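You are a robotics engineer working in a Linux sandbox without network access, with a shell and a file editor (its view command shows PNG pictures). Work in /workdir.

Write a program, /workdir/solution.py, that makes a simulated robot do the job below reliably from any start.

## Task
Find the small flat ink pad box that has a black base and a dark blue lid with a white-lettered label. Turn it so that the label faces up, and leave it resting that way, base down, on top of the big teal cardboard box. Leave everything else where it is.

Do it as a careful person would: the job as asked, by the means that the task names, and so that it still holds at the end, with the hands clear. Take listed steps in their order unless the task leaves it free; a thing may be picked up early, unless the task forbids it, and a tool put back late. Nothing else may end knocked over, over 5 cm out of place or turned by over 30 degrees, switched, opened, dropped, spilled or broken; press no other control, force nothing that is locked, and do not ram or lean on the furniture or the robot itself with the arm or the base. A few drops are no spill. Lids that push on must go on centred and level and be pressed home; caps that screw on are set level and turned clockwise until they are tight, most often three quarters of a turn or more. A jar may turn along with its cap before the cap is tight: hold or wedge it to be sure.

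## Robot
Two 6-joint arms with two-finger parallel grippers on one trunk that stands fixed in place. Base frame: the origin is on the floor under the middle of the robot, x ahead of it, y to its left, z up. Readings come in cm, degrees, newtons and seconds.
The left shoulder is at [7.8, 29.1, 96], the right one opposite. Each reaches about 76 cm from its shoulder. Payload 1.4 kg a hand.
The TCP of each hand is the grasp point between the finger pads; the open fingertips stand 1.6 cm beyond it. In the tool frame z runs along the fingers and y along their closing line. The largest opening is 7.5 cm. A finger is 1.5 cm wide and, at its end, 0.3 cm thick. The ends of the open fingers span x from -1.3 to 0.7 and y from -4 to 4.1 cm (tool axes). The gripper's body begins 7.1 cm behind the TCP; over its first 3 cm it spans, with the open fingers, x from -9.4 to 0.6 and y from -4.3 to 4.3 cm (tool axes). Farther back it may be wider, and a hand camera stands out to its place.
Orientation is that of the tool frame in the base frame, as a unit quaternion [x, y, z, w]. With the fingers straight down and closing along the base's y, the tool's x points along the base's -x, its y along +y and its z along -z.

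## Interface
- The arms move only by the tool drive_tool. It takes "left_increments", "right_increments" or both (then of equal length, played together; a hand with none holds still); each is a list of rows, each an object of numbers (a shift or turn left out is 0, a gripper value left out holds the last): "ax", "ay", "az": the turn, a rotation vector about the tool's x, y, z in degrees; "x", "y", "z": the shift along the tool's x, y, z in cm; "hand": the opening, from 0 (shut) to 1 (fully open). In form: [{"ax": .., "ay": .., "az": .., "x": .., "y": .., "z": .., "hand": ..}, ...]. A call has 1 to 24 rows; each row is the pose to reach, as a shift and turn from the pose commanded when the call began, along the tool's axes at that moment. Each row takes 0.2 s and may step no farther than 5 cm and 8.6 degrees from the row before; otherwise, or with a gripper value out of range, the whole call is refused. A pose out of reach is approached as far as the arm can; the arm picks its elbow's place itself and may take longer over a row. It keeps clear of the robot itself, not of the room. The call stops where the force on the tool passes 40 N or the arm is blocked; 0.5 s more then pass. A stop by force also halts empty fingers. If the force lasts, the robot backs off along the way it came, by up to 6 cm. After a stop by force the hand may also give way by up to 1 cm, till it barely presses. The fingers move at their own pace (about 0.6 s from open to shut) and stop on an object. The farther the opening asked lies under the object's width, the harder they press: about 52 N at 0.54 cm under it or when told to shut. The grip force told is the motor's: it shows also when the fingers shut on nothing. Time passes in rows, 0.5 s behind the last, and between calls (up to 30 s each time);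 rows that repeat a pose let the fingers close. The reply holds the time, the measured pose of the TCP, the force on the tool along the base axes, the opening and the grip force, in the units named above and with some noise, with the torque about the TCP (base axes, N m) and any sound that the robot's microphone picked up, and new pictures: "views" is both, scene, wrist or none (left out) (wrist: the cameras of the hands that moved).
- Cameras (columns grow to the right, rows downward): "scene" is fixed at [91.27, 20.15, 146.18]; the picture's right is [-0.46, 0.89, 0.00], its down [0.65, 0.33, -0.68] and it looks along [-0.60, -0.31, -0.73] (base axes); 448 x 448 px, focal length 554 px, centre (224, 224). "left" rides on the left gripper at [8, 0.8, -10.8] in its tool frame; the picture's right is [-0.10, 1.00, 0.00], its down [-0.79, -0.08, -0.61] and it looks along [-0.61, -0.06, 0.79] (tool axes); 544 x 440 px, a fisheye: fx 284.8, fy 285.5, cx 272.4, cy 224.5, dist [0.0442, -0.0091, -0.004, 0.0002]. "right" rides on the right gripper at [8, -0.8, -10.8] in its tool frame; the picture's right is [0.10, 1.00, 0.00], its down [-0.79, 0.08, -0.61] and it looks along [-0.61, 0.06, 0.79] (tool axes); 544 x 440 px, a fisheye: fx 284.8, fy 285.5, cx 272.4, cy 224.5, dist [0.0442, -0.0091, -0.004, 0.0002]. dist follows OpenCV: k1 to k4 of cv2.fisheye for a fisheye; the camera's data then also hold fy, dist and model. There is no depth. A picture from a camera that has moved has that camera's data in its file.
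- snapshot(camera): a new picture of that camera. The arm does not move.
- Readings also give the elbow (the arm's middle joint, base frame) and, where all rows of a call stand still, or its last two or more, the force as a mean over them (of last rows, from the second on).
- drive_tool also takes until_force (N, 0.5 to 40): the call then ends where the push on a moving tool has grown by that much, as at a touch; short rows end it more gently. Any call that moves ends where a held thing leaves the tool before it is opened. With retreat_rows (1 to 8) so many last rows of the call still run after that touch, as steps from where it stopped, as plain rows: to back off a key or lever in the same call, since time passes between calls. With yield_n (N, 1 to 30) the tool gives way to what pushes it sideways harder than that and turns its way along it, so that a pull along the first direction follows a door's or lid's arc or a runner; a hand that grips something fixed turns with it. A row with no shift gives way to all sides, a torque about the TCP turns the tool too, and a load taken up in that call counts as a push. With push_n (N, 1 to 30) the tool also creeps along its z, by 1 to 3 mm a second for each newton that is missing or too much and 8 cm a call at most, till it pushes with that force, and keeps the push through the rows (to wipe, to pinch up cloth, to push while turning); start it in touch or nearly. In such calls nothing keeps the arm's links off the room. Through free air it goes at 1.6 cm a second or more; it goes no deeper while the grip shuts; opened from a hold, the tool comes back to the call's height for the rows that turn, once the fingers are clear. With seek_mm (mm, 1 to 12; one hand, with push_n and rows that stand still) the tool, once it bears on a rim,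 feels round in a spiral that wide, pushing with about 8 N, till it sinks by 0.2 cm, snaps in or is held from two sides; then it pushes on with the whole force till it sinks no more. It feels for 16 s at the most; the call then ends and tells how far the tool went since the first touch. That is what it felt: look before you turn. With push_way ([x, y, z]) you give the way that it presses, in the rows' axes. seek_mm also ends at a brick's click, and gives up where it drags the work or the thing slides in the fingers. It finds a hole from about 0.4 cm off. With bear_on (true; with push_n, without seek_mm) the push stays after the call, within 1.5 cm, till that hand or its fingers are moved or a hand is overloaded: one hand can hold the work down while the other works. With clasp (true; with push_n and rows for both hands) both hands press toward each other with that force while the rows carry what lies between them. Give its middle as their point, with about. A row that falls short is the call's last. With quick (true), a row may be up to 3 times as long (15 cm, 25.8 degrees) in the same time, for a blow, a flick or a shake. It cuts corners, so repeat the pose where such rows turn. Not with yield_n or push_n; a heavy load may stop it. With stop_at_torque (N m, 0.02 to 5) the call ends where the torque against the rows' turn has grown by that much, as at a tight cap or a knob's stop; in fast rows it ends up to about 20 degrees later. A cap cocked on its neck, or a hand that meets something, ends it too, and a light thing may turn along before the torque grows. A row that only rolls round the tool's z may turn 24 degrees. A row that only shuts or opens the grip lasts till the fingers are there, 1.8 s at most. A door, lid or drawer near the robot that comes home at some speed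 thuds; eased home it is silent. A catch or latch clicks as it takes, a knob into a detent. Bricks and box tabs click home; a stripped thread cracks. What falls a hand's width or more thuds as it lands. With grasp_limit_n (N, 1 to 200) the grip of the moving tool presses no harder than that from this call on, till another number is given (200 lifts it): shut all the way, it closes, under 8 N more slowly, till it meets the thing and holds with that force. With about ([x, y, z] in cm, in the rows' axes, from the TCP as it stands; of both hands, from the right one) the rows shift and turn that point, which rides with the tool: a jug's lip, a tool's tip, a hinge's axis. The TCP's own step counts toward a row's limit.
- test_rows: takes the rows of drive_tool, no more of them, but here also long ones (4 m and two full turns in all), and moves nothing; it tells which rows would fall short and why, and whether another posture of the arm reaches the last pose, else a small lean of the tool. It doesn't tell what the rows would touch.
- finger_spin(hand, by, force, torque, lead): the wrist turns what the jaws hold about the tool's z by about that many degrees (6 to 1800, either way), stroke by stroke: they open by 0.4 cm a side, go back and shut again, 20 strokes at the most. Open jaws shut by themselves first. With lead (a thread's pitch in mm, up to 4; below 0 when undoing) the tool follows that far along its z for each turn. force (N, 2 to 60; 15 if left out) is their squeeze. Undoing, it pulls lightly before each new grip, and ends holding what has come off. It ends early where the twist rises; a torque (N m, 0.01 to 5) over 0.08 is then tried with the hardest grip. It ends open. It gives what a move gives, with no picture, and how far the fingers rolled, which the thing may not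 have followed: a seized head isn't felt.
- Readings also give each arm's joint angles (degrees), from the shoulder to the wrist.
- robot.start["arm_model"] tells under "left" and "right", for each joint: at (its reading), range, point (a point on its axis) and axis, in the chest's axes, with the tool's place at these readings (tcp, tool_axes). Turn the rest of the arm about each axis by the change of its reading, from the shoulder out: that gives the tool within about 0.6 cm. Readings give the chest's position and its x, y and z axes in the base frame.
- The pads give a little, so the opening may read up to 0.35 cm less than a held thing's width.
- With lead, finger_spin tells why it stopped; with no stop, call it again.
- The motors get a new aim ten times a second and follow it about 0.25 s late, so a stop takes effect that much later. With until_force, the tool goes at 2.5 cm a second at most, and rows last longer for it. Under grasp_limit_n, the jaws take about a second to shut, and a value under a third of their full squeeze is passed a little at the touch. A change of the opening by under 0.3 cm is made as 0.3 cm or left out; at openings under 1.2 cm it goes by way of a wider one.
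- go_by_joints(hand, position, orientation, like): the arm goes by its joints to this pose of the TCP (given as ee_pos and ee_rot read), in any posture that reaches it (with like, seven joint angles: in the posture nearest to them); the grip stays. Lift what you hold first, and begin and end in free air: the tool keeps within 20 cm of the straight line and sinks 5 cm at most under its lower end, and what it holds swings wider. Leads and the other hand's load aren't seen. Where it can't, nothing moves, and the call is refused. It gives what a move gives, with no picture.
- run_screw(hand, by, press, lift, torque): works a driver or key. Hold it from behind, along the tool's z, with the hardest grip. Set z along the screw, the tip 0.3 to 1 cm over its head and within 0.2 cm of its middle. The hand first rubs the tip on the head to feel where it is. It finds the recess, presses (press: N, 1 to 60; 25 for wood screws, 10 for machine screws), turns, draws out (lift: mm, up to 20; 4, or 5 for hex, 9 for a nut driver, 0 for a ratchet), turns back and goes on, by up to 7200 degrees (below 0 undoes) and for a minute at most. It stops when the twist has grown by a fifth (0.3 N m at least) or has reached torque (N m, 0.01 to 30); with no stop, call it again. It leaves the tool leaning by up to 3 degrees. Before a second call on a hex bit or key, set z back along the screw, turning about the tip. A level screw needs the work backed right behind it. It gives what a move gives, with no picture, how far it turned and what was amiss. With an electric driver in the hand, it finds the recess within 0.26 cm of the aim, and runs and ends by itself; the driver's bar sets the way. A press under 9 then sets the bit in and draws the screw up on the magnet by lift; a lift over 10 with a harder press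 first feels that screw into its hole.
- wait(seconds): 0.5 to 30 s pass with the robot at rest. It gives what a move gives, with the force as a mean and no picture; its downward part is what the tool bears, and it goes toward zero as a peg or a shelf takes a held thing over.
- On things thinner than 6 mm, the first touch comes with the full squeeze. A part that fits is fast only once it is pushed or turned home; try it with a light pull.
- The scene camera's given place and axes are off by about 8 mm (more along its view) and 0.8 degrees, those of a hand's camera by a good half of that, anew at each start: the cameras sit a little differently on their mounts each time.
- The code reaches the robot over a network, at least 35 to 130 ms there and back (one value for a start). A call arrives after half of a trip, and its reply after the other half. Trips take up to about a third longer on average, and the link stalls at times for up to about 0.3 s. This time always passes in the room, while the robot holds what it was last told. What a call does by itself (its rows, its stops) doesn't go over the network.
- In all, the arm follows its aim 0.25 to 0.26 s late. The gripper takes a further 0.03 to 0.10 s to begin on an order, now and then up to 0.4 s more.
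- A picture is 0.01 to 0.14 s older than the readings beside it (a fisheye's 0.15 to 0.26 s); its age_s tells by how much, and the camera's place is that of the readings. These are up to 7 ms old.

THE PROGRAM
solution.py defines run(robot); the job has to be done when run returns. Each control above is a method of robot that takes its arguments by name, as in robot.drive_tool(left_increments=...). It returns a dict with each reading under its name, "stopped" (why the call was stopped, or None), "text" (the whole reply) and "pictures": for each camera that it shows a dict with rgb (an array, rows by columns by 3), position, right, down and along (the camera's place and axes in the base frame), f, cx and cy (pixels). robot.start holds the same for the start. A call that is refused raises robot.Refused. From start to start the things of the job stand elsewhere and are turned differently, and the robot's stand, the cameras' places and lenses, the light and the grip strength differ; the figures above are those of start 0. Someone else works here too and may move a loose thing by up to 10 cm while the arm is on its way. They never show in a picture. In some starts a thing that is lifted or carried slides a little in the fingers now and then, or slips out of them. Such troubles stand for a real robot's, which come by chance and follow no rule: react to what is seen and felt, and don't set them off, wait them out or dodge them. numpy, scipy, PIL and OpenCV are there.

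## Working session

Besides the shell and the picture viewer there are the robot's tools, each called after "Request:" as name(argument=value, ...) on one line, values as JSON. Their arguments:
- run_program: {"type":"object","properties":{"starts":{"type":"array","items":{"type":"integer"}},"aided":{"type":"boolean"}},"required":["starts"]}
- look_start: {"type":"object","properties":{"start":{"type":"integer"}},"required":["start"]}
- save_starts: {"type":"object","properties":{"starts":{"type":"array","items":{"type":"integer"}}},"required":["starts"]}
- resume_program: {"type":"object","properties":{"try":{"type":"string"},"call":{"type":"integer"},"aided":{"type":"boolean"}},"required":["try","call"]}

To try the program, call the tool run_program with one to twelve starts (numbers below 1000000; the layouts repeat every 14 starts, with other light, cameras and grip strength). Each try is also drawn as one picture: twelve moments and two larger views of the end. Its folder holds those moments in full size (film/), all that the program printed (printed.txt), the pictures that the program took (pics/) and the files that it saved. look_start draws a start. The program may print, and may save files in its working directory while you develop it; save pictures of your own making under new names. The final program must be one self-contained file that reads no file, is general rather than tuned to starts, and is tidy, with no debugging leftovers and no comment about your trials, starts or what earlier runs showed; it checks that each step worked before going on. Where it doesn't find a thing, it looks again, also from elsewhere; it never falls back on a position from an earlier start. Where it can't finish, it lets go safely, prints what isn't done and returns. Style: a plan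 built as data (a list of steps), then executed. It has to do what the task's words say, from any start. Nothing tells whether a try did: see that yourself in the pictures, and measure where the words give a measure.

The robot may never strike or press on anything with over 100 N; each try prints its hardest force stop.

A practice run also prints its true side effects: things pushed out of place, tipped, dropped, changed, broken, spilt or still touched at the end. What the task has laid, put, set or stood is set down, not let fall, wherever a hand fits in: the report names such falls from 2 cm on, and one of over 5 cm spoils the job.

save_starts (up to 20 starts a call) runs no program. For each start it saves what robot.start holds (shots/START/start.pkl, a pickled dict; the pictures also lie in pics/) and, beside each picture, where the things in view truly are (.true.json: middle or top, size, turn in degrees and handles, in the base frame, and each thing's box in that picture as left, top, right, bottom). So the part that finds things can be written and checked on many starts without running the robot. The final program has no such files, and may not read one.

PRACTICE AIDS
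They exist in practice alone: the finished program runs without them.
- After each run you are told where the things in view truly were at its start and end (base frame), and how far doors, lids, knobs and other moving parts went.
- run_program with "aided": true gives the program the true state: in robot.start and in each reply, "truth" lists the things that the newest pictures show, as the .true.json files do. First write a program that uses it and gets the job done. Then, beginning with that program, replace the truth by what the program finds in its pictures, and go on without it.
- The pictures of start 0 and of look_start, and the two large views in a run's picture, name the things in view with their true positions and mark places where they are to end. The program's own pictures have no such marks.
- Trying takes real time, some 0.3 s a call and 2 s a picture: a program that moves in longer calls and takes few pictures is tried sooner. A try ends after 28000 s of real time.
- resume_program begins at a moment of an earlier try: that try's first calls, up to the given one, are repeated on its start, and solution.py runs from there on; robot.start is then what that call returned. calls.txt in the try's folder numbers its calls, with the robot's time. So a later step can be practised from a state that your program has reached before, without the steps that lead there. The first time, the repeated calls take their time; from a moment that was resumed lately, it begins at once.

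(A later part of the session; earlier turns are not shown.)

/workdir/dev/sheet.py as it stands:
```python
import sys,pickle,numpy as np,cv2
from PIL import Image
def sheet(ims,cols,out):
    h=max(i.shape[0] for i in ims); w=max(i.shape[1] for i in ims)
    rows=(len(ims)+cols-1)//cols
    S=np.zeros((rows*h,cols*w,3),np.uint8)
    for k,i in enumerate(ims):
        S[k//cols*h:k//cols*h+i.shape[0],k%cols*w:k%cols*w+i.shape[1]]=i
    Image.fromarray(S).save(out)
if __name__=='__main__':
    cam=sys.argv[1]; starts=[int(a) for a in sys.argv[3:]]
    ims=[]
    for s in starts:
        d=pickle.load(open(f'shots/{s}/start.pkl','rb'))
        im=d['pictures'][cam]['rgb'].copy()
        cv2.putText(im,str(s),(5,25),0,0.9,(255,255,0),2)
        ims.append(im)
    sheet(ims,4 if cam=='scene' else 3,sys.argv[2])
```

View /workdir/dev/a.png

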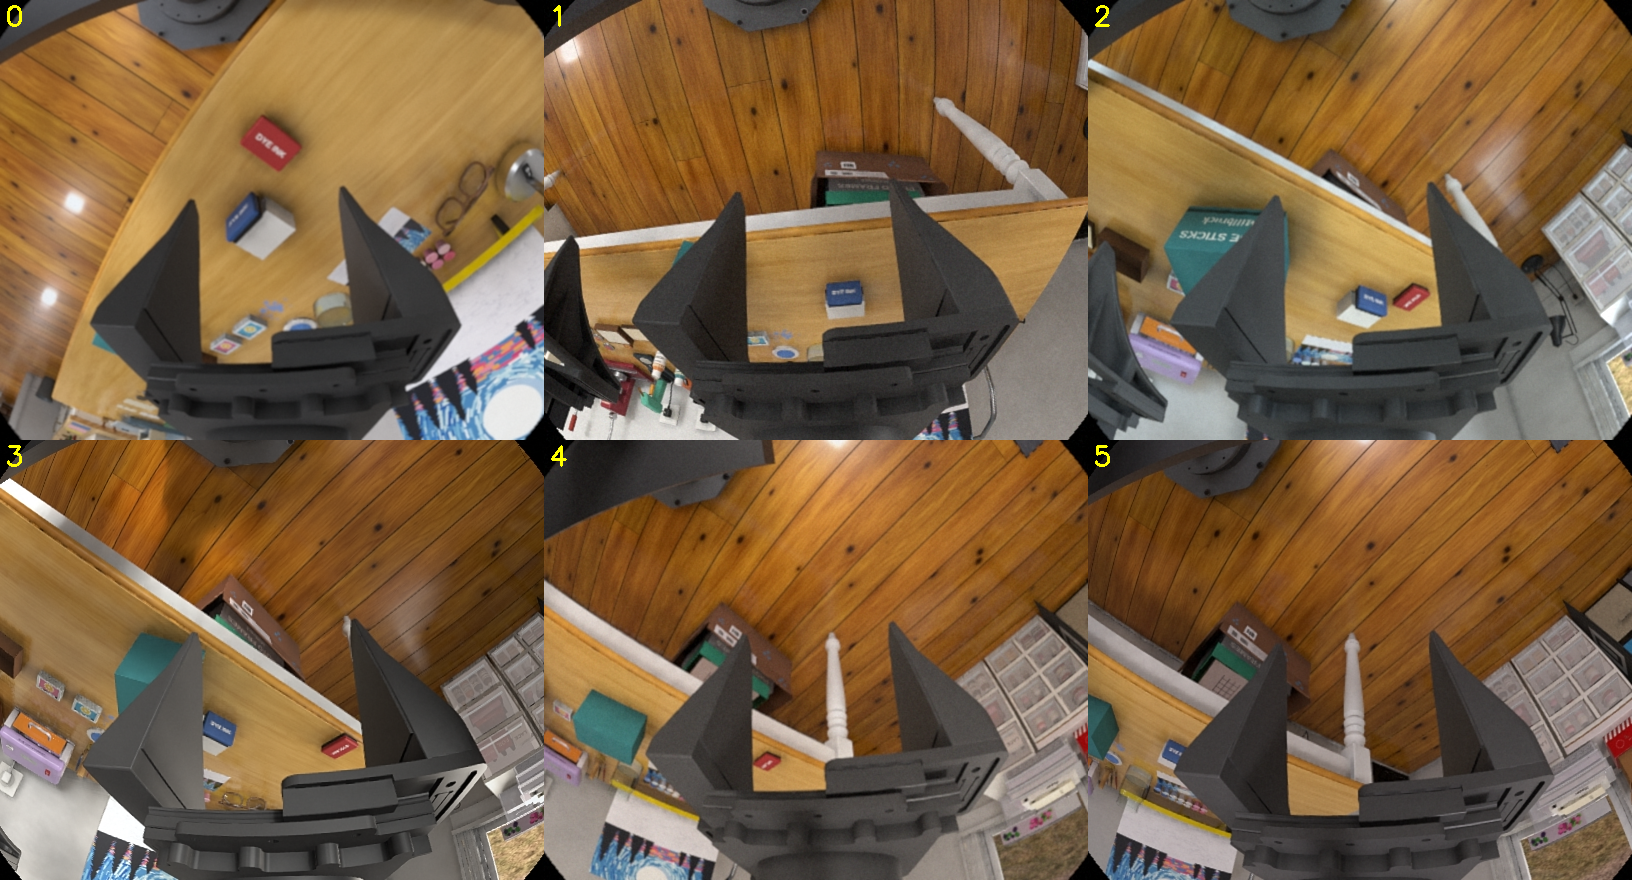

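View /workdir/dev/c.png

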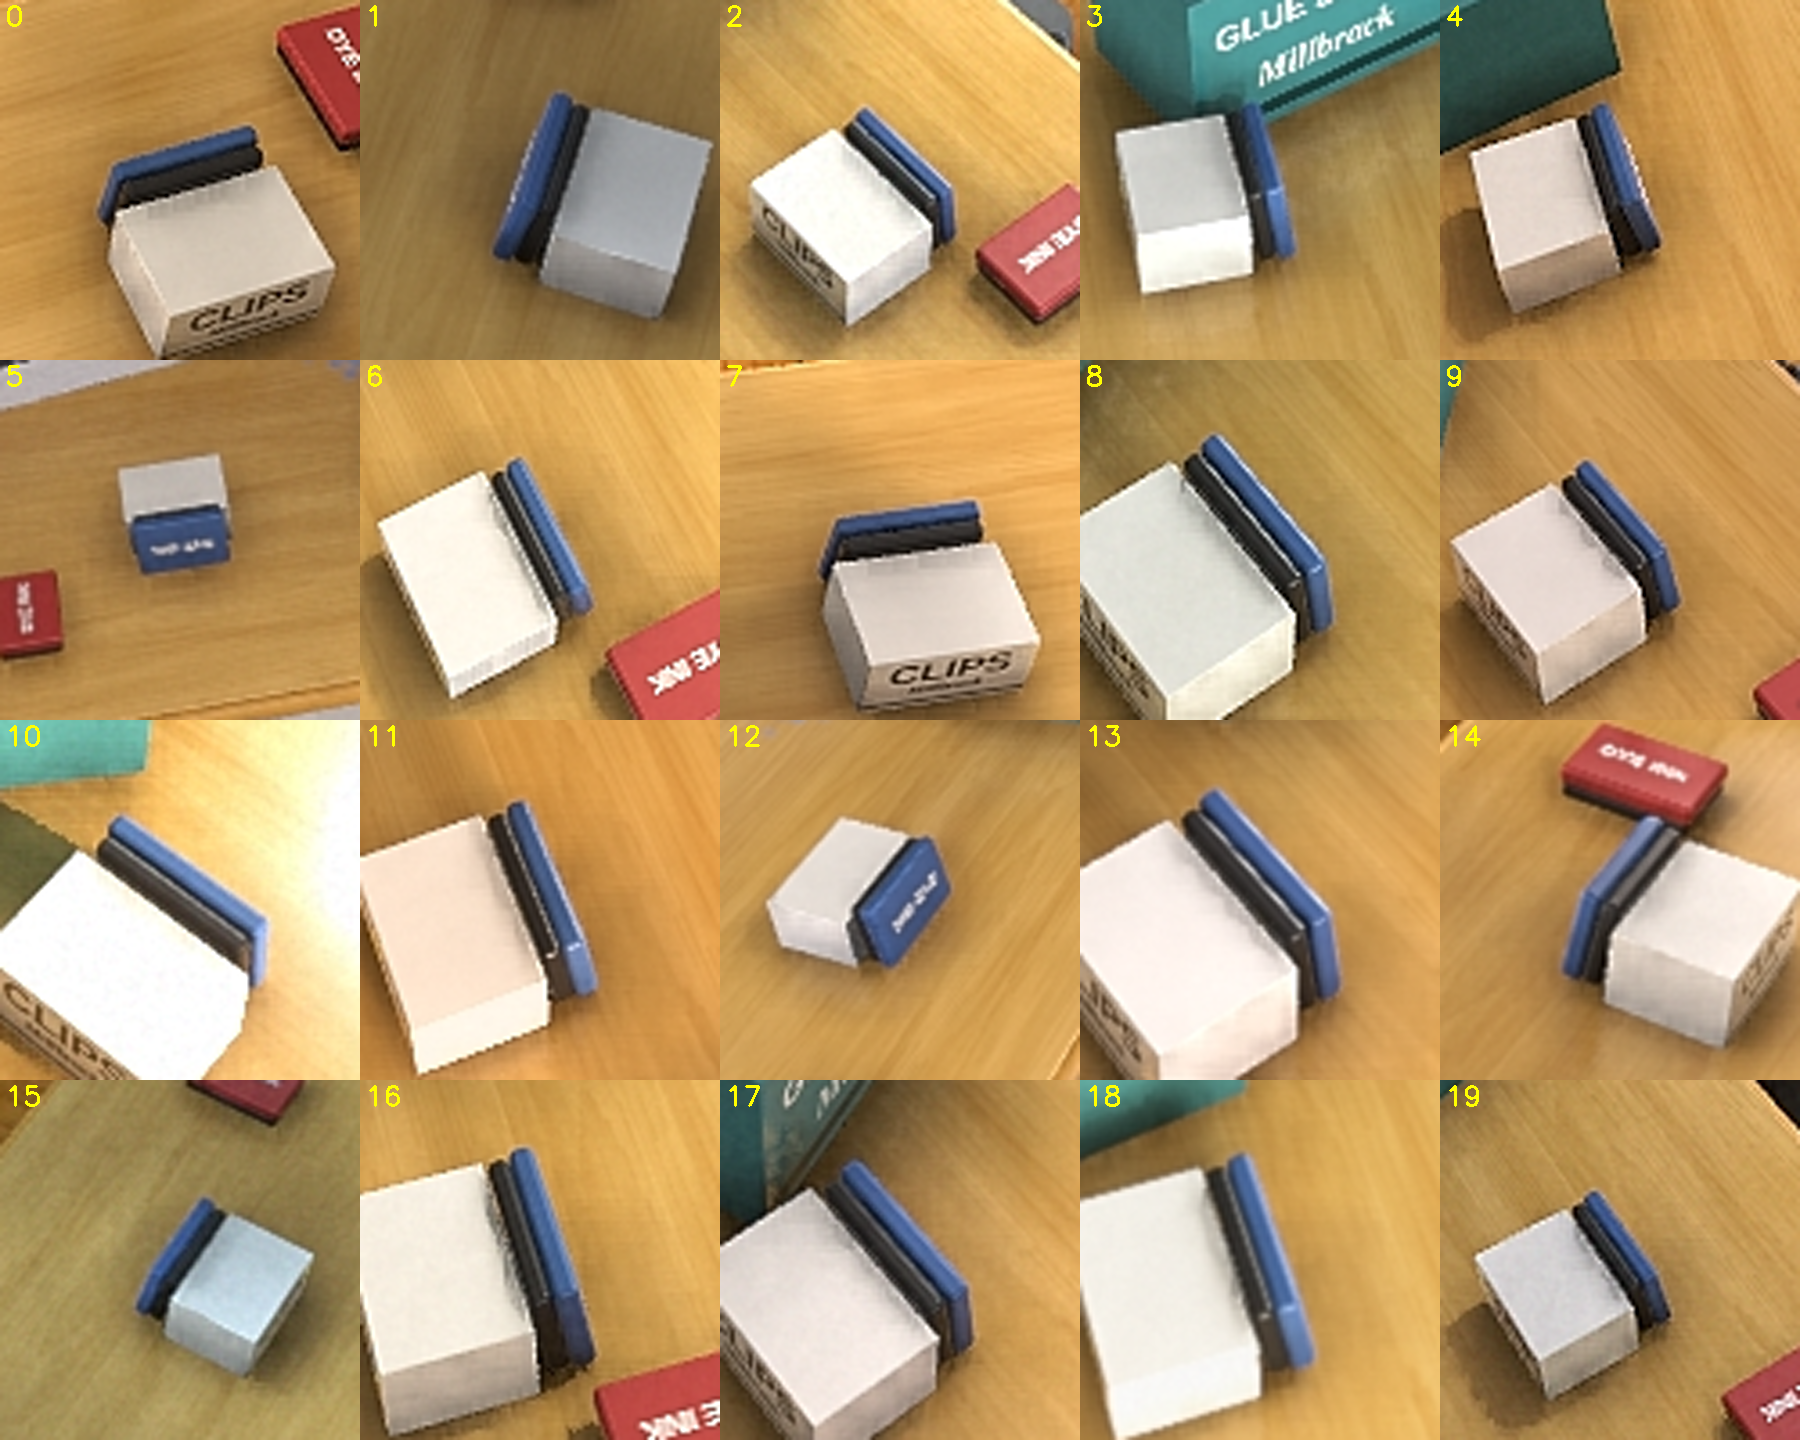

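```bash
cd /workdir
python3 - <<'E'
import pickle,numpy as np
np.set_printoptions(precision=3,suppress=True)
for s in [0,4,5,17]:
    d=pickle.load(open(f'shots/{s}/start.pkl','rb'))
    for h in ['left','right']:
        m=d['arm_model'][h]
        P=np.array(m['point']);A=np.array(m['axis']);T=np.array(m['tool_axes']);tcp=np.array(m['tcp'])
        W=P[5]+A[5]*((P[6]-P[5])@A[5])
        r=np.cross(A[1],[0,0,1])
        print(s,h,m['at'],'sh',(P[1]-P[0])@r,(P[1]-P[0])[2],'L1',np.linalg.norm(P[3]-P[1]),'L2',np.linalg.norm(P[4]-P[3]),'L3',np.linalg.norm(W-P[4]),'W in tool',T@(W-tcp), 'lat',(W-P[0])@A[1])
        ang=lambda v:np.degrees(np.arctan2(v@r,v[2]))
        print('    ',ang(P[3]-P[1]),ang(P[4]-P[3]),ang(W-P[4]))
E
```

```text
0 left [27.06, 8.87, 0.0, 97.25, 73.69, 89.63, 27.06] sh 1.9992270000000003 4.09 L1 26.394948380324593 L2 25.231414942487866 L3 7.403069740991567 W in tool [ -4.401   0.008 -16.628] lat 0.0029930000000034382
     8.860363995556826 92.33946604032636 179.85006735046773
0 right [40.41, 9.75, 0.0, 84.82, 85.23, 89.6, 40.34] sh 2.000118 4.09 L1 26.40224422279288 L2 25.214331242370875 L3 7.393488796894526 W in tool [ -4.4     0.008 -16.636] lat 0.0055350000000037826
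     9.761528526851343 80.82610775374468 179.77526626237142
4 left [-34.99, 4.27, 0.0, 93.52, 81.86, 90.7, -34.8] sh 1.997278 4.09 L1 26.403369103203477 L2 25.223778463981162 L3 7.394214770433041 W in tool [ -4.401  -0.004 -16.636] lat -0.000804999999997044
     4.272311381515016 84.03789265835992 179.66648517832124
4 right [31.09, 15.45, 0.0, 89.24, 75.29, 90.34, 30.8] sh 1.9963360000000006 4.09 L1 26.40440304191708 L2 25.223966777650176 L3 7.401978134082832 W in tool [ -4.405  -0.002 -16.623] lat 0.00016400000000259005
     15.452564155258946 90.93130666855369 179.96377651777468
5 left [-26.2, 5.31, 0.0, 102.02, 72.36, 90.62, -25.92] sh 2.003567999999999 4.09 L1 26.40315511449342 L2 25.227512758890835 L3 7.400993510062627 W in tool [ -4.401   0.007 -16.63 ] lat 0.00020799999999975835
     5.306366539593262 93.5680691870211 179.73150192166827
5 right [13.0, 8.9, 0.0, 97.23, 73.71, 89.54, 12.97] sh 2.0013300000000003 4.09 L1 26.39797719523221 L2 25.217712029444698 L3 7.401091947858169 W in tool [ -4.401   0.002 -16.626] lat -0.001757999999998554
     8.902343723336605 92.36350239681278 179.80063216203416
17 left [34.52, 22.13, 0.0, 80.68, 78.01, 90.54, 34.5] sh 2.0055240000000003 4.09 L1 26.392716798389664 L2 25.22278533389998 L3 7.394224551626464 W in tool [ -4.395  -0.002 -16.628] lat -0.004121855816338681
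     22.120923580344133 89.04589440710086 -179.15998721447687
17 right [15.92, 12.89, 0.0, 92.49, 74.49, 89.56, 15.82] sh 1.9971370000000002 4.09 L1 26.397086960496228 L2 25.21566576555138 L3 7.399513182694052 W in tool [ -4.402   0.001 -16.631] lat 0.0006770000000021325
     12.907788791009905 91.6135647183534 179.85054994077993
```

```bash
cd /workdir; cat > dev/kin.py <<'E'
import numpy as np
UP=np.array([0,0,1.])
def ik(side,p,R):
    base=np.array([6.0,30.0*side,96.0])
    W=p+R@np.array([-4.4,0,-16.63])-base
    az=np.arctan2(W[1],W[0]); r=np.array([np.cos(az),np.sin(az),0]); l=np.array([-r[1],r[0],0])
    z=R[:,2]; x=R[:,0]
    beta=np.arcsin(np.clip(z@l,-1,1)); t3=np.arctan2(z@r,z[2])%(2*np.pi)
    e=np.cos(t3)*r-np.sin(t3)*UP
    gam=np.arctan2(x@np.cross(z,e),x@e)
    a=W@r-2.0-7.4*np.sin(t3); b=W[2]-7.4*np.cos(t3)
    D=np.hypot(a,b); L1,L2=26.4,25.22
    c=(D*D-L1*L1-L2*L2)/(2*L1*L2)
    if abs(c)>1: return None
    el=np.arccos(c); t1=np.arctan2(a,b)-np.arctan2(L2*np.sin(el),L1+L2*np.cos(el))
    q=np.degrees([az,t1,el,t3-t1-el,beta,gam]); q[2]+=13.78; q[3]-=13.78
    return q
LO=np.array([-148,-88,13.78+15,-88,-88,-118]);HI=np.array([148,118,175,88,88,118])
def margin(q): return -99 if q is None else min((q-LO).min(),(HI-q).min())
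def tool(h,a):
    h=np.radians(h);a=np.radians(a);u=np.array([np.cos(h),np.sin(h),0])
    z=u*np.sin(a)-UP*np.cos(a);x=-u*np.cos(a)-UP*np.sin(a)
    return np.stack([x,np.cross(z,x),z],1)
E
cat > dev/feas.py <<'E'
import sys,json;sys.path.insert(0,'dev')
from kin import *
np.set_printoptions(precision=0,suppress=True)
for s in range(14):
    t=json.load(open(f'shots/{s}/pics/000_scene.true.json'))['things']
    pad=[x for x in t if x['name']=='ink pad case' and x['tilt']>50][0]; box=[x for x in t if x['name']=='supply box'][0]
    h=pad['yaw']-90
    for side in (1,-1):
        out=[]
        for a in (20,25,30,35,40,45,50):
            R=tool(h,a);u=np.array([np.cos(np.radians(h)),np.sin(np.radians(h)),0])
            p=np.array(pad['centre'])-u*1.3+UP*0.5
            m=min(margin(ik(side,p,R)),margin(ik(side,p+UP*5,R)))
            best=max((min(margin(ik(side,np.array(box['centre'])+UP*k,tool(y,a-83))) for k in (6.7,9.7)),y) for y in range(0,360,5))
            out.append(f'{a}:{m:4.0f}/{best[0]:4.0f}')
        pl=[a for a in range(0,60,5) if margin(ik(side,np.array(box['centre'])+UP*8,tool(np.degrees(np.arctan2(box['centre'][1]-30*side,box['centre'][0]-6)),a)))>5]
        print(s,'L' if side>0 else 'R',' '.join(out),'fwd place tilt>=',pl[:1])
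E
python3 dev/feas.py
```

```text
0 L 20:  42/ -42 25:  43/ -44 30:  42/ -46 35:  40/ -49 40:  38/ -99 45:  36/ -99 50:  34/ -99 fwd place tilt>= []
0 R 20:  11/  -5 25:  27/  -2 30:  39/  -2 35:  48/  -5 40:  57/  -4 45:  64/  -9 50:  70/ -10 fwd place tilt>= [40]
1 L 20: -99/ -23 25: -99/ -19 30:   7/ -22 35:  24/ -21 40:  35/ -23 45:  45/ -29 50:  52/ -38 fwd place tilt>= [55]
1 R 20: -99/  17 25: -99/  15 30: -99/  16 35: -99/  16 40: -99/  16 45: -99/  13 50: -99/  12 fwd place tilt>= [25]
2 L 20: -99/  17 25: -99/  18 30: -99/  18 35:  -4/  16 40:  18/  12 45:  30/  11 50:  39/  11 fwd place tilt>= [25]
2 R 20: -99/  25 25: -99/  30 30: -99/  30 35: -99/  30 40: -99/  29 45: -99/  28 50: -99/  27 fwd place tilt>= [5]
3 L 20: -99/  10 25: -99/  11 30: -99/   5 35: -12/   6 40:  17/   7 45:  30/   6 50:  39/   1 fwd place tilt>= [30]
3 R 20: -99/  25 25: -99/  29 30: -99/  28 35: -99/  27 40: -99/  25 45: -99/  24 50: -99/  23 fwd place tilt>= [15]
4 L 20: -99/   1 25: -99/  -2 30: -99/   0 35:  -4/  -0 40:  18/  -4 45:  30/  -5 50:  39/  -8 fwd place tilt>= [40]
4 R 20: -99/  13 25: -99/   9 30: -99/  10 35: -99/  11 40: -99/  11 45: -99/   9 50: -99/   5 fwd place tilt>= [30]
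5 L 20: -99/ -19 25: -99/ -18 30: -99/ -19 35: -99/ -19 40: -10/ -23 45:  16/ -27 50:  28/ -35 fwd place tilt>= [50]
5 R 20: -99/  25 25: -99/  29 30: -99/  28 35: -99/  27 40: -99/  27 45: -99/  26 50: -99/  25 fwd place tilt>= [5]
6 L 20: -99/  25 25: -99/  28 30: -99/  27 35:  -4/  26 40:  18/  25 45:  30/  24 50:  39/  23 fwd place tilt>= [10]
6 R 20: -99/  25 25: -99/  30 30: -99/  30 35: -99/  29 40: -99/  29 45: -99/  28 50: -99/  26 fwd place tilt>= [5]
7 L 20:  10/  23 25:  25/  23 30:  36/  22 35:  45/  21 40:  53/  20 45:  60/  20 50:  66/  19 fwd place tilt>= [20]
7 R 20: -99/  26 25: -99/  30 30: -99/  31 35: -99/  31 40: -99/  31 45: -99/  30 50: -99/  29 fwd place tilt>= [0]
8 L 20: -99/  18 25:   2/  16 30:  22/  16 35:  34/  16 40:  43/  15 45:  51/  12 50:  58/  12 fwd place tilt>= [25]
8 R 20: -99/  25 25: -99/  30 30: -99/  33 35: -99/  31 40: -99/  30 45: -99/  28 50: -99/  27 fwd place tilt>= [0]
9 L 20:  10/  20 25:  25/  21 30:  36/  21 35:  45/  20 40:  53/  20 45:  60/  19 50:  66/  17 fwd place tilt>= [20]
9 R 20: -99/  25 25: -99/  30 30: -99/  29 35: -99/  28 40: -99/  28 45: -99/  27 50: -99/  26 fwd place tilt>= [5]
10 L 20: -99/  22 25: -99/  22 30:   5/  20 35:  22/  18 40:  34/  16 45:  43/  15 50:  50/  15 fwd place tilt>= [25]
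10 R 20: -99/  24 25: -99/  24 30: -99/  23 35: -99/  22 40: -99/  21 45: -99/  19 50: -99/  18 fwd place tilt>= [20]
11 L 20: -99/  20 25: -99/  21 30: -99/  20 35:  -4/  20 40:  18/  20 45:  30/  17 50:  39/  16 fwd place tilt>= [25]
11 R 20: -99/  25 25: -99/  29 30: -99/  28 35: -99/  27 40: -99/  27 45: -99/  26 50: -99/  25 fwd place tilt>= [5]
12 L 20: -99/  -4 25: -99/  -1 30: -99/  -4 35: -99/  -4 40: -10/  -7 45:  16/  -8 50:  28/ -11 fwd place tilt>= [40]
12 R 20: -99/  25 25: -99/  30 30: -99/  30 35: -99/  30 40: -99/  30 45: -99/  29 50: -99/  28 fwd place tilt>= [5]
13 L 20: -99/  25 25: -99/  30 30:   5/  29 35:  22/  27 40:  34/  26 45:  43/  25 50:  50/  24 fwd place tilt>= [10]
13 R 20: -99/  25 25: -99/  30 30: -99/  30 35: -99/  29 40: -99/  28 45: -99/  27 50: -99/  26 fwd place tilt>= [10]
```

```bash
cd /workdir; cat > solution.py <<'E'
import numpy as np, os, sys, time
from scipy.spatial.transform import Rotation as Rot
UP=np.array([0,0,1.])
def run(robot):
    print(os.getcwd(), os.path.exists('/workdir/dev/kin.py'), __file__ if '__file__' in globals() else None)
    print([k for k in robot.start]); print(robot.start.get('truth'))
    cam=robot.start['pictures']['scene']
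    y=-np.array(cam['along']); z=np.array(cam['down']); x=np.cross(y,z)
    R=np.stack([x,y,z],1)
    p=np.array(cam['position'])+52*np.array(cam['along'])+6*z
    q=Rot.from_matrix(R).as_quat()
    r=robot.go_by_joints(hand='left',position=list(map(float,p)),orientation=list(map(float,q)))
    print(p,q); print(r['text']); print([k for k in r])
    r=robot.drive_tool(left_increments=[{'z':0}],views='both'); print(r['text'])
    r=robot.drive_tool(left_increments=[{'hand':0}],views='both'); print(r['text'])
    r=robot.drive_tool(left_increments=[{'hand':1}]+[{'az':-22.5*k} for k in range(1,5)],views='both'); print(r['text'])
    r=robot.drive_tool(left_increments=[{'hand':0.8}],views='both'); print(r['text'])
    r=robot.snapshot(camera='left'); print(r['text']); print([k for k in r])
    r=robot.test_rows(left_increments=[{'z':50}]); print(r)
E
```

```text
(no output)
```

Request:
run_program(starts=[13], aided=true)

```text
start 13: the program crashed; ended at 0 s after 1 calls; force stops 0; side effects: none; picture: runs/002_start13/film.png
truly, at the start (base frame, cm): ink pad case middle [61.8, 6.1, 77.2], turned 45.0 degrees; supply box middle [44.7, -0.7, 79.5], turned -119.0 degrees; filled resin mould middle [52.3, -28.3, 75.8], turned -135.0 degrees; kraft gift box middle [42.4, -36.8, 76.5], turned -135.0 degrees; filled resin mould middle [58.7, -21.9, 75.8], turned -135.0 degrees; clip box middle [64.3, 3.5, 76.7], turned 45.0 degrees; wooden plaque middle [33.9, -46.0, 75.6], turned -135.0 degrees; separated paint bottle middle [42.1, -49.1, 80.0], turned -135.0 degrees
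truly, at the end (base frame, cm): ink pad case middle [61.8, 6.1, 77.2], turned 45.0 degrees; supply box middle [44.7, -0.7, 79.5], turned -119.0 degrees; filled resin mould middle [52.3, -28.3, 75.8], turned -135.0 degrees; kraft gift box middle [42.4, -36.8, 76.5], turned -135.0 degrees; filled resin mould middle [58.7, -21.9, 75.8], turned -135.0 degrees; clip box middle [64.3, 3.5, 76.7], turned 45.0 degrees; wooden plaque middle [33.9, -46.0, 75.6], turned -135.0 degrees; separated paint bottle middle [42.1, -49.1, 80.0], turned -135.0 degrees
/workdir/runs/002_start13 True solution.py
['stopped', 'text', 'clock', 'left_ee_pos', 'left_ee_rot', 'left_force', 'left_wrist_torque', 'left_width', 'left_finger_force', 'left_joint angles', 'left_elbow', 'right_ee_pos', 'right_ee_rot', 'right_force', 'right_wrist_torque', 'right_width', 'right_finger_force', 'right_joint angles', 'right_elbow', 'chest position', 'chest axes', 'truth', 'pictures', 'arm_model']
[{'name': 'ink pad case', 'centre': [61.8, 6.1, 77.2], 'size': [6.2, 4.4, 1.7], 'yaw': 45.0, 'tilt': 83, 'foot_top_z': [74.9, 79.5]}, {'name': 'supply box', 'centre': [44.7, -0.7, 79.5], 'size': [15.0, 10.0, 9.0], 'yaw': -119.0, 'tilt': 0, 'foot_top_z': [75.0, 84.0]}, {'name': 'filled resin mould', 'centre': [52.3, -28.3, 75.8], 'size': [6.0, 4.5, 1.6], 'yaw': -135.0, 'tilt': 0, 'foot_top_z': [75.0, 76.6]}, {'name': 'kraft gift box', 'centre': [42.4, -36.8, 76.5], 'size': [10.0, 7.5, 3.0], 'yaw': -135.0, 'tilt': 0, 'foot_top_z': [75.0, 78.0]}, {'name': 'filled resin mould', 'centre': [58.7, -21.9, 75.8], 'size': [6.0, 4.5, 1.6], 'yaw': -135.0, 'tilt': 0, 'foot_top_z': [75.0, 76.6]}, {'name': 'clip box', 'centre': [64.3, 3.5, 76.7], 'size': [7.0, 5.0, 3.5], 'yaw': 45.0, 'tilt': 0, 'foot_top_z': [75.0, 78.5]}, {'name':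 'wooden plaque', 'centre': [33.9, -46.0, 75.6], 'size': [10.0, 7.0, 1.2], 'yaw': -135.0, 'tilt': 0, 'foot_top_z': [75.0, 76.2]}, {'name': 'separated paint bottle', 'centre': [42.1, -49.1, 80.0], 'size': [3.4, 3.4, 10.0], 'yaw': -135.0, 'tilt': 0, 'foot_top_z': [75.0, 85.0]}]
Traceback (most recent call last):
  File "solution.py", line 12, in run
    r=robot.go_by_joints(hand='left',position=list(map(float,p)),orientation=list(map(float,q)))
Refused: it found no way there; nothing moved
```

```bash
cd /workdir; ls runs/002_start13 runs/002_start13/*/; python3 - <<'E'
import sys,pickle;sys.path.insert(0,'dev')
from kin import *
np.set_printoptions(precision=1,suppress=True)
d=pickle.load(open('shots/13/start.pkl','rb'));cam=d['pictures']['scene']
for sg in (1,-1):
  for dist in (52,56,60):
    y=sg*np.array(cam['along']); z=np.array(cam['down']); x=np.cross(y,z)
    R=np.stack([x,y,z],1)
    p=np.array(cam['position'])+dist*np.array(cam['along'])+3*z
    print(sg,dist,p,ik(1,p,R),ik(-1,p,R))
E
```

```text
runs/002_start13:
film
film.png
pics
printed.txt
solution.py

runs/002_start13/film/:
00_0s.png
01_0s.png
02_0s.png
03_0s.png
04_0s.png
05_0s.png
06_0s.png
07_0s.png
08_0s.png
09_0s.png
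10_0s.png
11_0s.png

runs/002_start13/pics/:
000_left.json
000_left.png
000_right.json
000_right.png
000_scene.json
000_scene.png
1 52 [62.2  6.9 98. ] [ -23.4   48.7   44.5   56.3   17.2 -116.6] None
1 56 [58.9  6.5 95.7] [ -25.5   39.2   66.    44.9   18.2 -118.5] None
1 60 [55.7  6.  93.4] [ -27.8   33.2   80.8   36.7   19.3 -120.6] None
-1 52 [62.2  6.9 98. ] None None
-1 56 [58.9  6.5 95.7] [-33.4  65.   18.2  69.4  22.   54.1] None
-1 60 [55.7  6.  93.4] [-35.9  49.3  53.2  51.1  23.1  51.7] [ 36.6  49.   54.5  45.4 -15.8 114.2]
```

```bash
cd /workdir; cat > solution.py <<'E'
import numpy as np, os, sys, time
from scipy.spatial.transform import Rotation as Rot
UP=np.array([0,0,1.])
def run(robot):
    cam=robot.start['pictures']['scene']
    y=-np.array(cam['along']); z=np.array(cam['down']); x=np.cross(y,z)
    R=np.stack([x,y,z],1)
    p=np.array(cam['position'])+60*np.array(cam['along'])+1*z
    q=Rot.from_matrix(R).as_quat()
    r=robot.go_by_joints(hand='left',position=list(map(float,p)),orientation=list(map(float,q)))
    print(p,q); print(r['text']); print([k for k in r])
    r=robot.drive_tool(left_increments=[{'z':0}],views='both'); print(r['text'])
    r=robot.drive_tool(left_increments=[{'hand':0}],views='both'); print(r['text'])
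    r=robot.drive_tool(left_increments=[{'hand':1}]+[{'az':-22.5*k} for k in range(1,5)],views='both'); print(r['text'][:500])
    r=robot.drive_tool(left_increments=[{'hand':0.8}],views='both'); print(r['text'][:500])
    r=robot.snapshot(camera='left'); print(r['text']); print([k for k in r])
    r=robot.test_rows(left_increments=[{'z':50}]); print(r)
E
```

```text
(no output)
```

Request:
run_program(starts=[13])

```text
start 13: the program ran to its end; ended at 7 s after 7 calls; force stops 0; side effects: none; picture: runs/003_start13/film.png
truly, at the start (base frame, cm): ink pad case middle [61.8, 6.1, 77.2], turned 45.0 degrees; supply box middle [44.7, -0.7, 79.5], turned -119.0 degrees; filled resin mould middle [52.3, -28.3, 75.8], turned -135.0 degrees; kraft gift box middle [42.4, -36.8, 76.5], turned -135.0 degrees; filled resin mould middle [58.7, -21.9, 75.8], turned -135.0 degrees; clip box middle [64.3, 3.5, 76.7], turned 45.0 degrees; wooden plaque middle [33.9, -46.0, 75.6], turned -135.0 degrees; separated paint bottle middle [42.1, -49.1, 80.0], turned -135.0 degrees
truly, at the end (base frame, cm): ink pad case middle [61.8, 6.1, 77.2], turned 45.0 degrees; supply box middle [44.7, -0.7, 79.5], turned -119.0 degrees; clip box middle [64.3, 3.5, 76.7], turned 45.0 degrees; ink pad case middle [78.3, 19.2, 75.8], turned -45.0 degrees; filled resin mould middle [58.7, -21.9, 75.8], turned -135.0 degrees; water jar middle [75.3, -17.3, 81.0], turned -45.0 degrees; filled resin mould middle [52.3, -28.3, 75.8], turned -135.0 degrees; kraft gift box middle [42.4, -36.8, 76.5], turned -135.0 degrees; picture card middle [83.1, -6.0, 75.0], turned -125.0 degrees; paint dish middle [68.9, -24.4, 75.5], turned -45.0 degrees; paint pot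 middle [82.7, -15.3, 75.8], turned -45.0 degrees; paint pot middle [84.7, -13.6, 75.8], turned -45.0 degrees; paint pot middle [86.7, -11.9, 75.7], turned -45.0 degrees; wooden plaque middle [33.9, -46.0, 75.6], turned -135.0 degrees; paint pot middle [88.7, -10.1, 75.7], turned -45.0 degrees; paint pot middle [84.6, -17.3, 75.7], turned -45.0 degrees
ght_finger_force: 0.1
right_joint angles: [32.6, 18.1, 0.0, 85.7, 75.9, 89.5, 32.5]
right_elbow: [14.59, -24.51, 121.1]
left joints allow a turn about the tool's z of: [60.0, -170.0]
chest position: [-0.01, 0.02, 95.98]
chest axes: [[1.0, 0.0, 0.0], [0.0, 1.0, 0.0], [0.0, 0.0, 1.0]]
clock: 3.3
left_ee_pos: [54.55, 6.01, 95.47]
left_ee_rot: [0.624, 0.722, 0.223, 0.198]
left_force: [-6.7, 4.8, -1.5]
left_mean force: [-5.1, 4.42, -1.34]
left_wrist_torque: [-0.03, -0.05, 0.0]
left_width: 0.0
left_finger_force: 41.8
left_joint angles: [36.7, 46.6, 0.0, 53.4, 53.6, 113.5, -50.5]
left_elbow: [23.0, 17.39, 114.2]
right_ee_pos: [31.49, -10.77, 97.05]
right_ee_rot: [-0.001, 1.0, 0.004, -0.001]
right_force: [-0.4, 0.3, -0.2]
right_mean force: [0.09, 0.12, 0.01]
right_wrist_torque: [-0.01, 0.03, 0.01]
right_width: 7.49
right_finger_force: 0.0
right_joint angles: [32.6, 18.1, 0.0, 85.7, 75.9, 89.5, 32.5]
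right_elbow: [14.59, -24.51, 121.1]
left joints allow a turn about the tool's z of: [60.0, -170.0]
chest position: [-0.01, 0.02, 95.98]
chest axes: [[1.0, 0.0, 0.0], [0.0, 1.0, 0.0], [0.0, 0.0, 1.0]]
clock: 6.0
left_ee_pos: [54.45, 5.83, 94.3]
left_ee_rot: [-0.063, 0.955, 0.027, 0.29]
left_force: [-3.8, 1.2, -2.1]
left_wrist_torque: [0.04, -0.03, 0.05]
left_width: 7.49
left_finger_force: 0.0
left_joint angles: [30.4, 47.2, 0.0, 49.3, 56.2, 110.7, 32.9]
left_elbow: [24.39, 19.19, 113.9]
right_ee_pos: [31.49, -10.76, 97.05]
right_ee_rot: [-0.001, 1.0, 0.004, -0.001]
right_force: [0.1, -0.4, 1.0]
right_wrist_torque: [-0.03, 0.02, 0.03]
right_width: 7.49
right_finger_force: 0.0
right_joint angle
clock: 7.0
left_ee_pos: [54.52, 5.78, 94.38]
left_ee_rot: [-0.064, 0.954, 0.025, 0.293]
left_force: [6.0, -5.5, 1.6]
left_mean force: [6.29, -4.77, 1.38]
left_wrist_torque: [0.01, 0.05, 0.01]
left_width: 6.01
left_finger_force: 0.1
left_joint angles: [30.4, 46.8, 0.0, 49.9, 55.5, 110.7, 32.8]
left_elbow: [24.3, 19.2, 114.11]
right_ee_pos: [31.49, -10.77, 97.05]
right_ee_rot: [-0.001, 1.0, 0.004, -0.001]
right_force: [-0.3, -0.1, -0.5]
right_mean force: [0.21, 0.07, -0.05]
right_wrist_torque: [0.
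taken
['stopped', 'text', 'taken', 'pictures']
{'stopped': None, 'text': 'left hand would fall short: row 1 (row 1: the arm is stretched; short by 35.0 cm and 0.0 degrees; no clear posture reaches the last pose from here)', 'left hand would fall short': 'row 1 (row 1: the arm is stretched; short by 35.0 cm and 0.0 degrees; no clear posture reaches the last pose from here)', 'pictures': {}}
```

```bash
cd /workdir; ls runs/003_start13 runs/003_start13/pics; head -12 runs/003_start13/printed.txt; cat runs/003_start13/calls.txt | cut -c1-200
cat > dev/cam.py <<'E'
import numpy as np,cv2,json
from PIL import Image
def load(path):
    c=json.load(open(path+'.json')); c['rgb']=np.array(Image.open(path+'.png').convert('RGB')); return c
def project(c,P):
    P=np.atleast_2d(P)-np.array(c['position']); X=np.stack([P@np.array(c[k]) for k in('right','down','along')],1)
    if c.get('model')=='fisheye':
        r=np.hypot(X[:,0],X[:,1]); t=np.arctan2(r,X[:,2]); k=c['dist']
        td=t*(1+k[0]*t**2+k[1]*t**4+k[2]*t**6+k[3]*t**8)
        return np.stack([c['f']*X[:,0]*td/r+c['cx'],c['fy']*X[:,1]*td/r+c['cy']],1)
    return np.stack([c['f']*X[:,0]/X[:,2]+c['cx'],c['f']*X[:,1]/X[:,2]+c['cy']],1)
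E
python3 - <<'E'
import sys;sys.path.insert(0,'dev')
from cam import *; from sheet import sheet
import glob
fs=sorted(glob.glob('runs/003_start13/pics/*scene.png'));print(fs)
ims=[cv2.resize(np.array(Image.open(f).convert('RGB'))[40:300,90:350],(780,780),interpolation=cv2.INTER_CUBIC) for f in fs[1:5]]
ims=[(255*(i/255.)**0.6).astype(np.uint8) for i in ims]
sheet(ims,2,'dev/a.png')
E
```

```text
runs/003_start13:
calls.txt
film
film.png
pics
printed.txt
solution.py

runs/003_start13/pics:
000_left.json
000_left.png
000_right.json
000_right.png
000_scene.json
000_scene.png
002_left.json
002_left.png
002_scene.json
002_scene.png
003_left.json
003_left.png
003_scene.json
003_scene.png
004_left.json
004_left.png
004_scene.json
004_scene.png
005_left.json
005_left.png
005_scene.json
005_scene.png
006_left.json
006_left.png
[54.5399  5.8682 95.0885] [0.62693597 0.72021385 0.22406339 0.19503562]
clock: 1.3
left_ee_pos: [54.45, 5.96, 95.43]
left_ee_rot: [0.624, 0.723, 0.222, 0.197]
left_force: [1.3, 0.0, 0.6]
left_wrist_torque: [-0.04, 0.06, 0.0]
left_width: 7.49
left_finger_force: 0.1
left_joint angles: [36.7, 46.3, 0.0, 54.0, 53.5, 113.2, -50.4]
left_elbow: [22.9, 17.39, 114.18]
right_ee_pos: [31.49, -10.77, 97.05]
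right_ee_rot: [-0.001, 1.0, 0.004, -0.001]
1 1.3 s go_by_joints
2 2.1 s drive_tool
3 3.3 s drive_tool
4 6.0 s drive_tool
5 7.0 s drive_tool
6 7.2 s snapshot
7 7.3 s test_rows
['runs/003_start13/pics/000_scene.png', 'runs/003_start13/pics/002_scene.png', 'runs/003_start13/pics/003_scene.png', 'runs/003_start13/pics/004_scene.png', 'runs/003_start13/pics/005_scene.png']
```

View /workdir/dev/a.png

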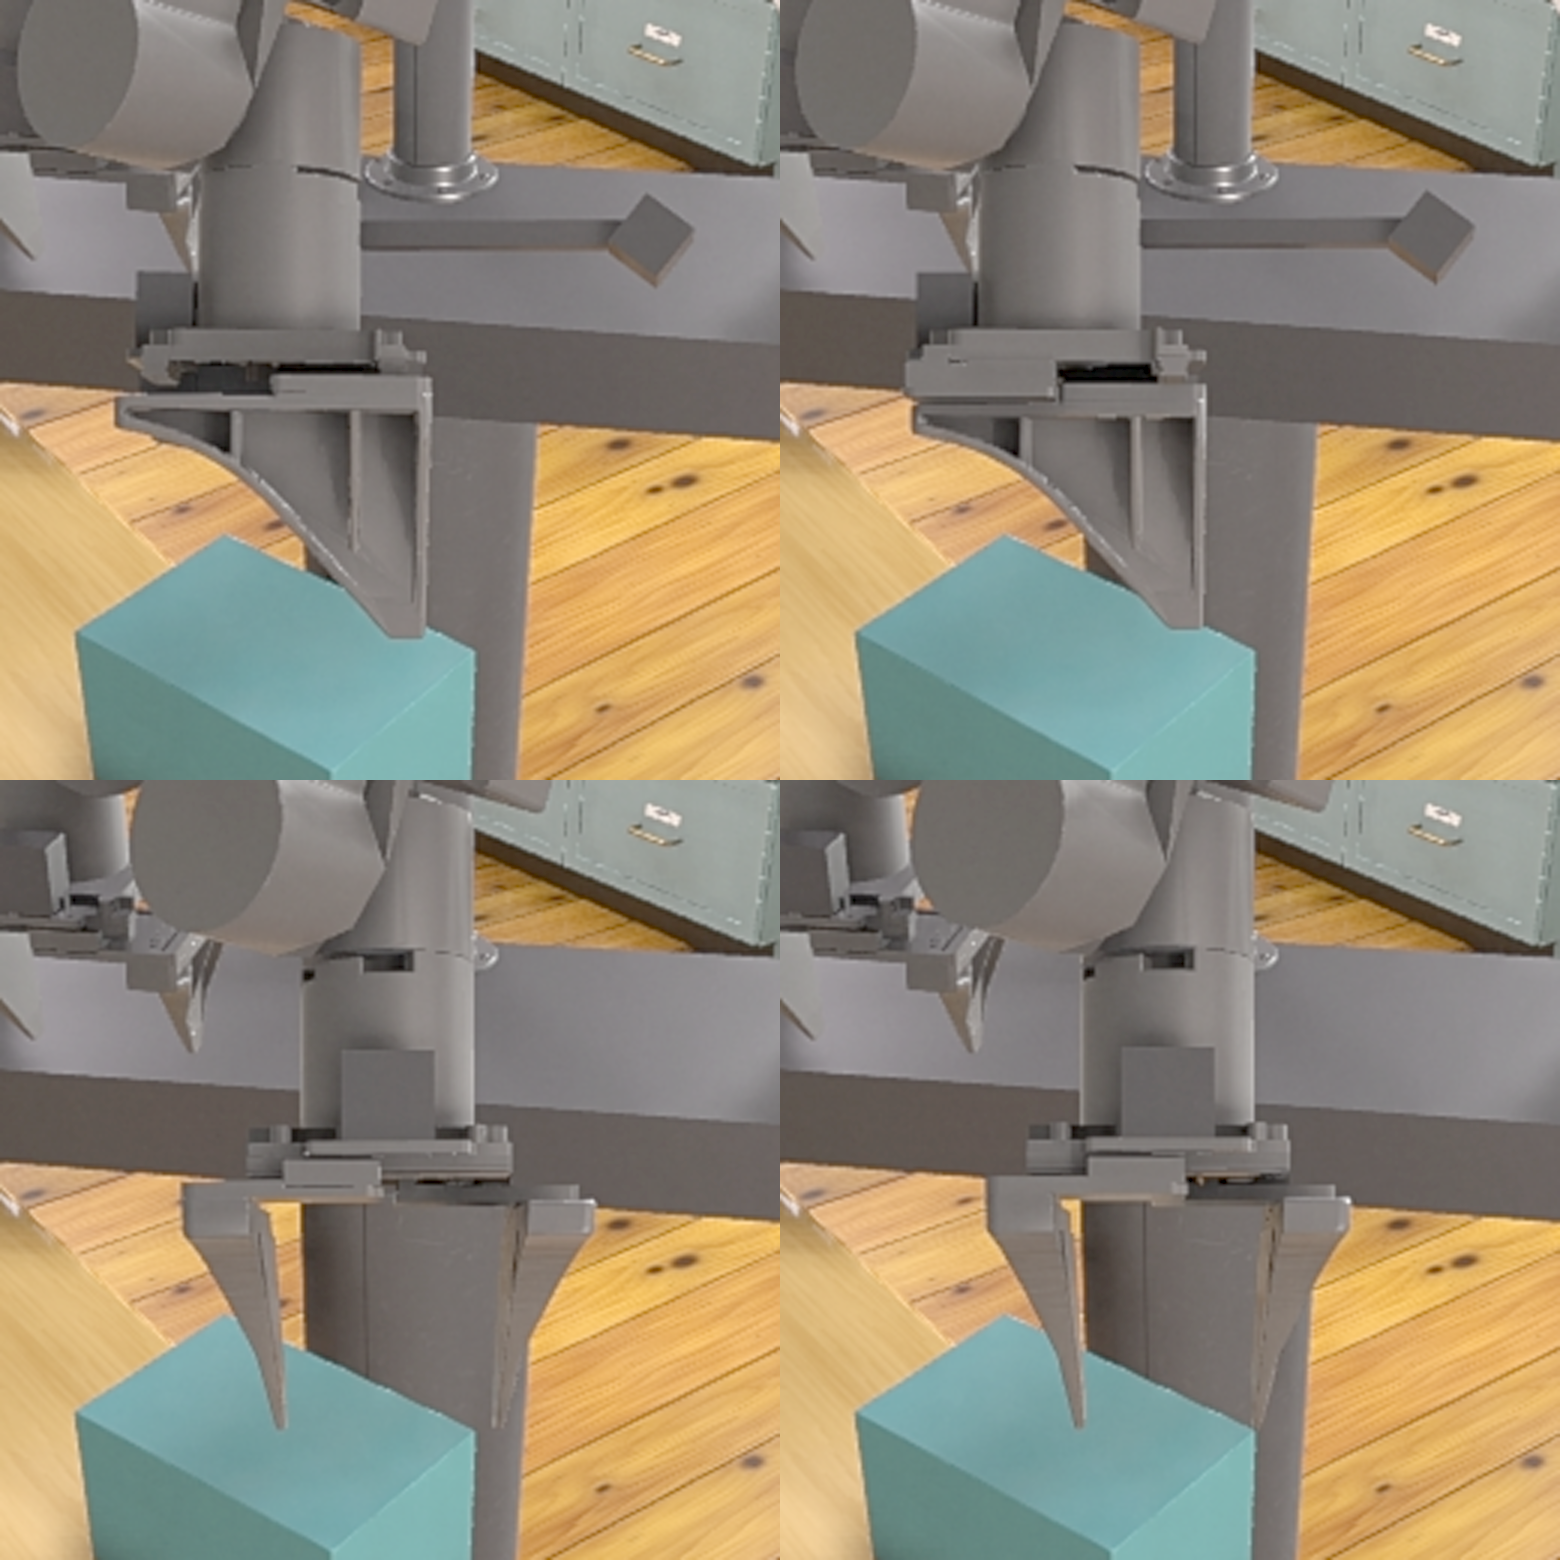

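```bash
cd /workdir
cat > dev/mot.py <<'E'
import numpy as np
from scipy.spatial.transform import Rotation as Rot
from kin import *
def fk(side,q):
    az,t1,el,w,beta,gam=np.radians(q); t2=t1+el-np.radians(13.78); t3=t1+el+w
    r=np.array([np.cos(az),np.sin(az),0]); l=np.array([-r[1],r[0],0])
    d=lambda t:np.sin(t)*r+np.cos(t)*UP
    W=np.array([6.0,30.0*side,96.0])+2*r+26.4*d(t1)+25.22*d(t2)+7.4*d(t3)
    z=np.cos(beta)*d(t3)+np.sin(beta)*l; e=np.cos(t3)*r-np.sin(t3)*UP
    x=np.cos(gam)*e+np.sin(gam)*np.cross(z,e)
    R=np.stack([x,np.cross(z,x),z],1)
    return W-R@np.array([-4.4,0,-16.63]),R
class Hand:
    def __init__(s,robot,name):
        s.robot=robot;s.name=name;s.side=1 if name=='left' else -1;s.r=robot.start
    @property
    def p(s): return np.array(s.r[s.name+'_ee_pos'])
    @property
    def R(s): return Rot.from_quat(s.r[s.name+'_ee_rot']).as_matrix()
    def play(s,poses,views='none',grip=None,**kw):
        p0,R0=s.p,s.R
        for i in range(0,len(poses),24):
            rows=[]
            for p,R in poses[i:i+24]:
                d=R0.T@(p-p0);a=Rot.from_matrix(R0.T@R).as_rotvec(degrees=True)
                row=dict(zip(('x','y','z','ax','ay','az'),map(float,[*d,*a])))
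                if grip is not None: row['hand']=grip
                rows.append(row)
            last=i+24>=len(poses)
            s.r=s.robot.drive_tool(**{s.name+'_increments':rows},views=views if last else 'none',**kw)
            if s.r['stopped']: print('STOP',s.r['stopped']); break
            p0,R0=p,R
        return s.r
    def line(s,p,R=None,step=2.5,hold=0,**kw):
        R=s.R if R is None else R
        a=Rot.from_matrix(s.R.T@R).as_rotvec()
        n=int(max(1,np.ceil(np.linalg.norm(p-s.p)/step),np.ceil(np.degrees(np.linalg.norm(a))/6)))
        ps=[(s.p+(p-s.p)*k/n,s.R@Rot.from_rotvec(a*k/n).as_matrix()) for k in range(1,n+1)]
        return s.play(ps+ps[-1:]*hold,**kw)
    def joint(s,p,R,**kw):
        q0=ik(s.side,s.p,s.R);q1=ik(s.side,p,R)
        n=2
        while True:
            ps=[fk(s.side,q0+(q1-q0)*k/n) for k in range(n+1)]
            if all(np.linalg.norm(a[0]-b[0])<3 and np.degrees(Rot.from_matrix(a[1].T@b[1]).magnitude())<7 for a,b in zip(ps,ps[1:])): break
            n+=1
        return s.play(ps[1:],**kw)
    def show(s,tag,p=None,R=None):
        r=s.r;n=s.name
        t=[x for x in r.get('truth',[]) if x['name']=='ink pad case']
        print(tag,r['clock'],'p',s.p,'err',None if p is None else (s.p-p).round(2),None if R is None else Rot.from_matrix(s.R@R.T).as_rotvec(degrees=True).round(1),'F',r[n+'_force'],'w',r[n+'_width'],r[n+'_finger_force'],[(x['centre'],x['yaw'],x['tilt']) for x in t[:1]])
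E
cat > solution.py <<'E'
import sys; sys.path.insert(0,'/workdir/dev')
from mot import *
def run(robot):
    T=robot.start['truth']
    pad=[x for x in T if x['name']=='ink pad case' and x['tilt']>50][0]; box=[x for x in T if x['name']=='supply box'][0]
    L=Hand(robot,'left');Rr=Hand(robot,'right')
    Rr.joint(np.array([24,-33,103.]),tool(-10,0))
    h=pad['yaw']-90;a=45
    R=tool(h,a);u=np.array([np.cos(np.radians(h)),np.sin(np.radians(h)),0]);n=-u*np.cos(.122)+UP*np.sin(.122)
    g=np.array(pad['centre'])+n*1.15+UP*0.2
    p=g-u*5+UP*14; L.joint(p,R,views='both');L.show('hi',p,R)
    for d in (8,4,4,2):
        p=g-R[:,2]*d; L.line(p,R,views='both');L.show(f'd{d}',p,R)
    for k in range(2):
        L.line(p,R,views='none');L.show(f'again',p,R)
    L.line(g,R,step=0.5,views='both');L.show('at',g,R)
    L.line(L.p,grip=0,views='both',grasp_limit_n=20);L.show('shut',g,R)
    p=g-u*1+UP*5;L.line(p,R,views='both',step=1);L.show('lift',p,R)
    p=g-u*1+UP*14;L.line(p,R,views='both');L.show('lift',p,R)
    c=np.array(box['centre'])+UP*(4.5+2.0)
    best=max((min(margin(ik(1,c+UP*k,tool(y,a-83))) for k in (0,4)),y) for y in range(0,360,5));print(best)
    R=tool(best[1],a-83);p=c+UP*5
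    L.joint(p,R,views='both');L.show('over',p,R)
    p=c+UP*2;L.line(p,R,views='both');L.show('over',p,R)
    for k in range(3):
        L.line(L.p-UP*1.0,step=0.25,until_force=6,hold=0,views='both' if k==2 else 'none');L.show('down',c,R)
        if L.r['stopped']: print(L.r['text'][:300]);break
    L.line(L.p,grip=1,views='both');L.show('open',c,R)
    L.line(L.p+UP*6,views='both');L.show('up',c,R)
E
```

```text
(no output)
```

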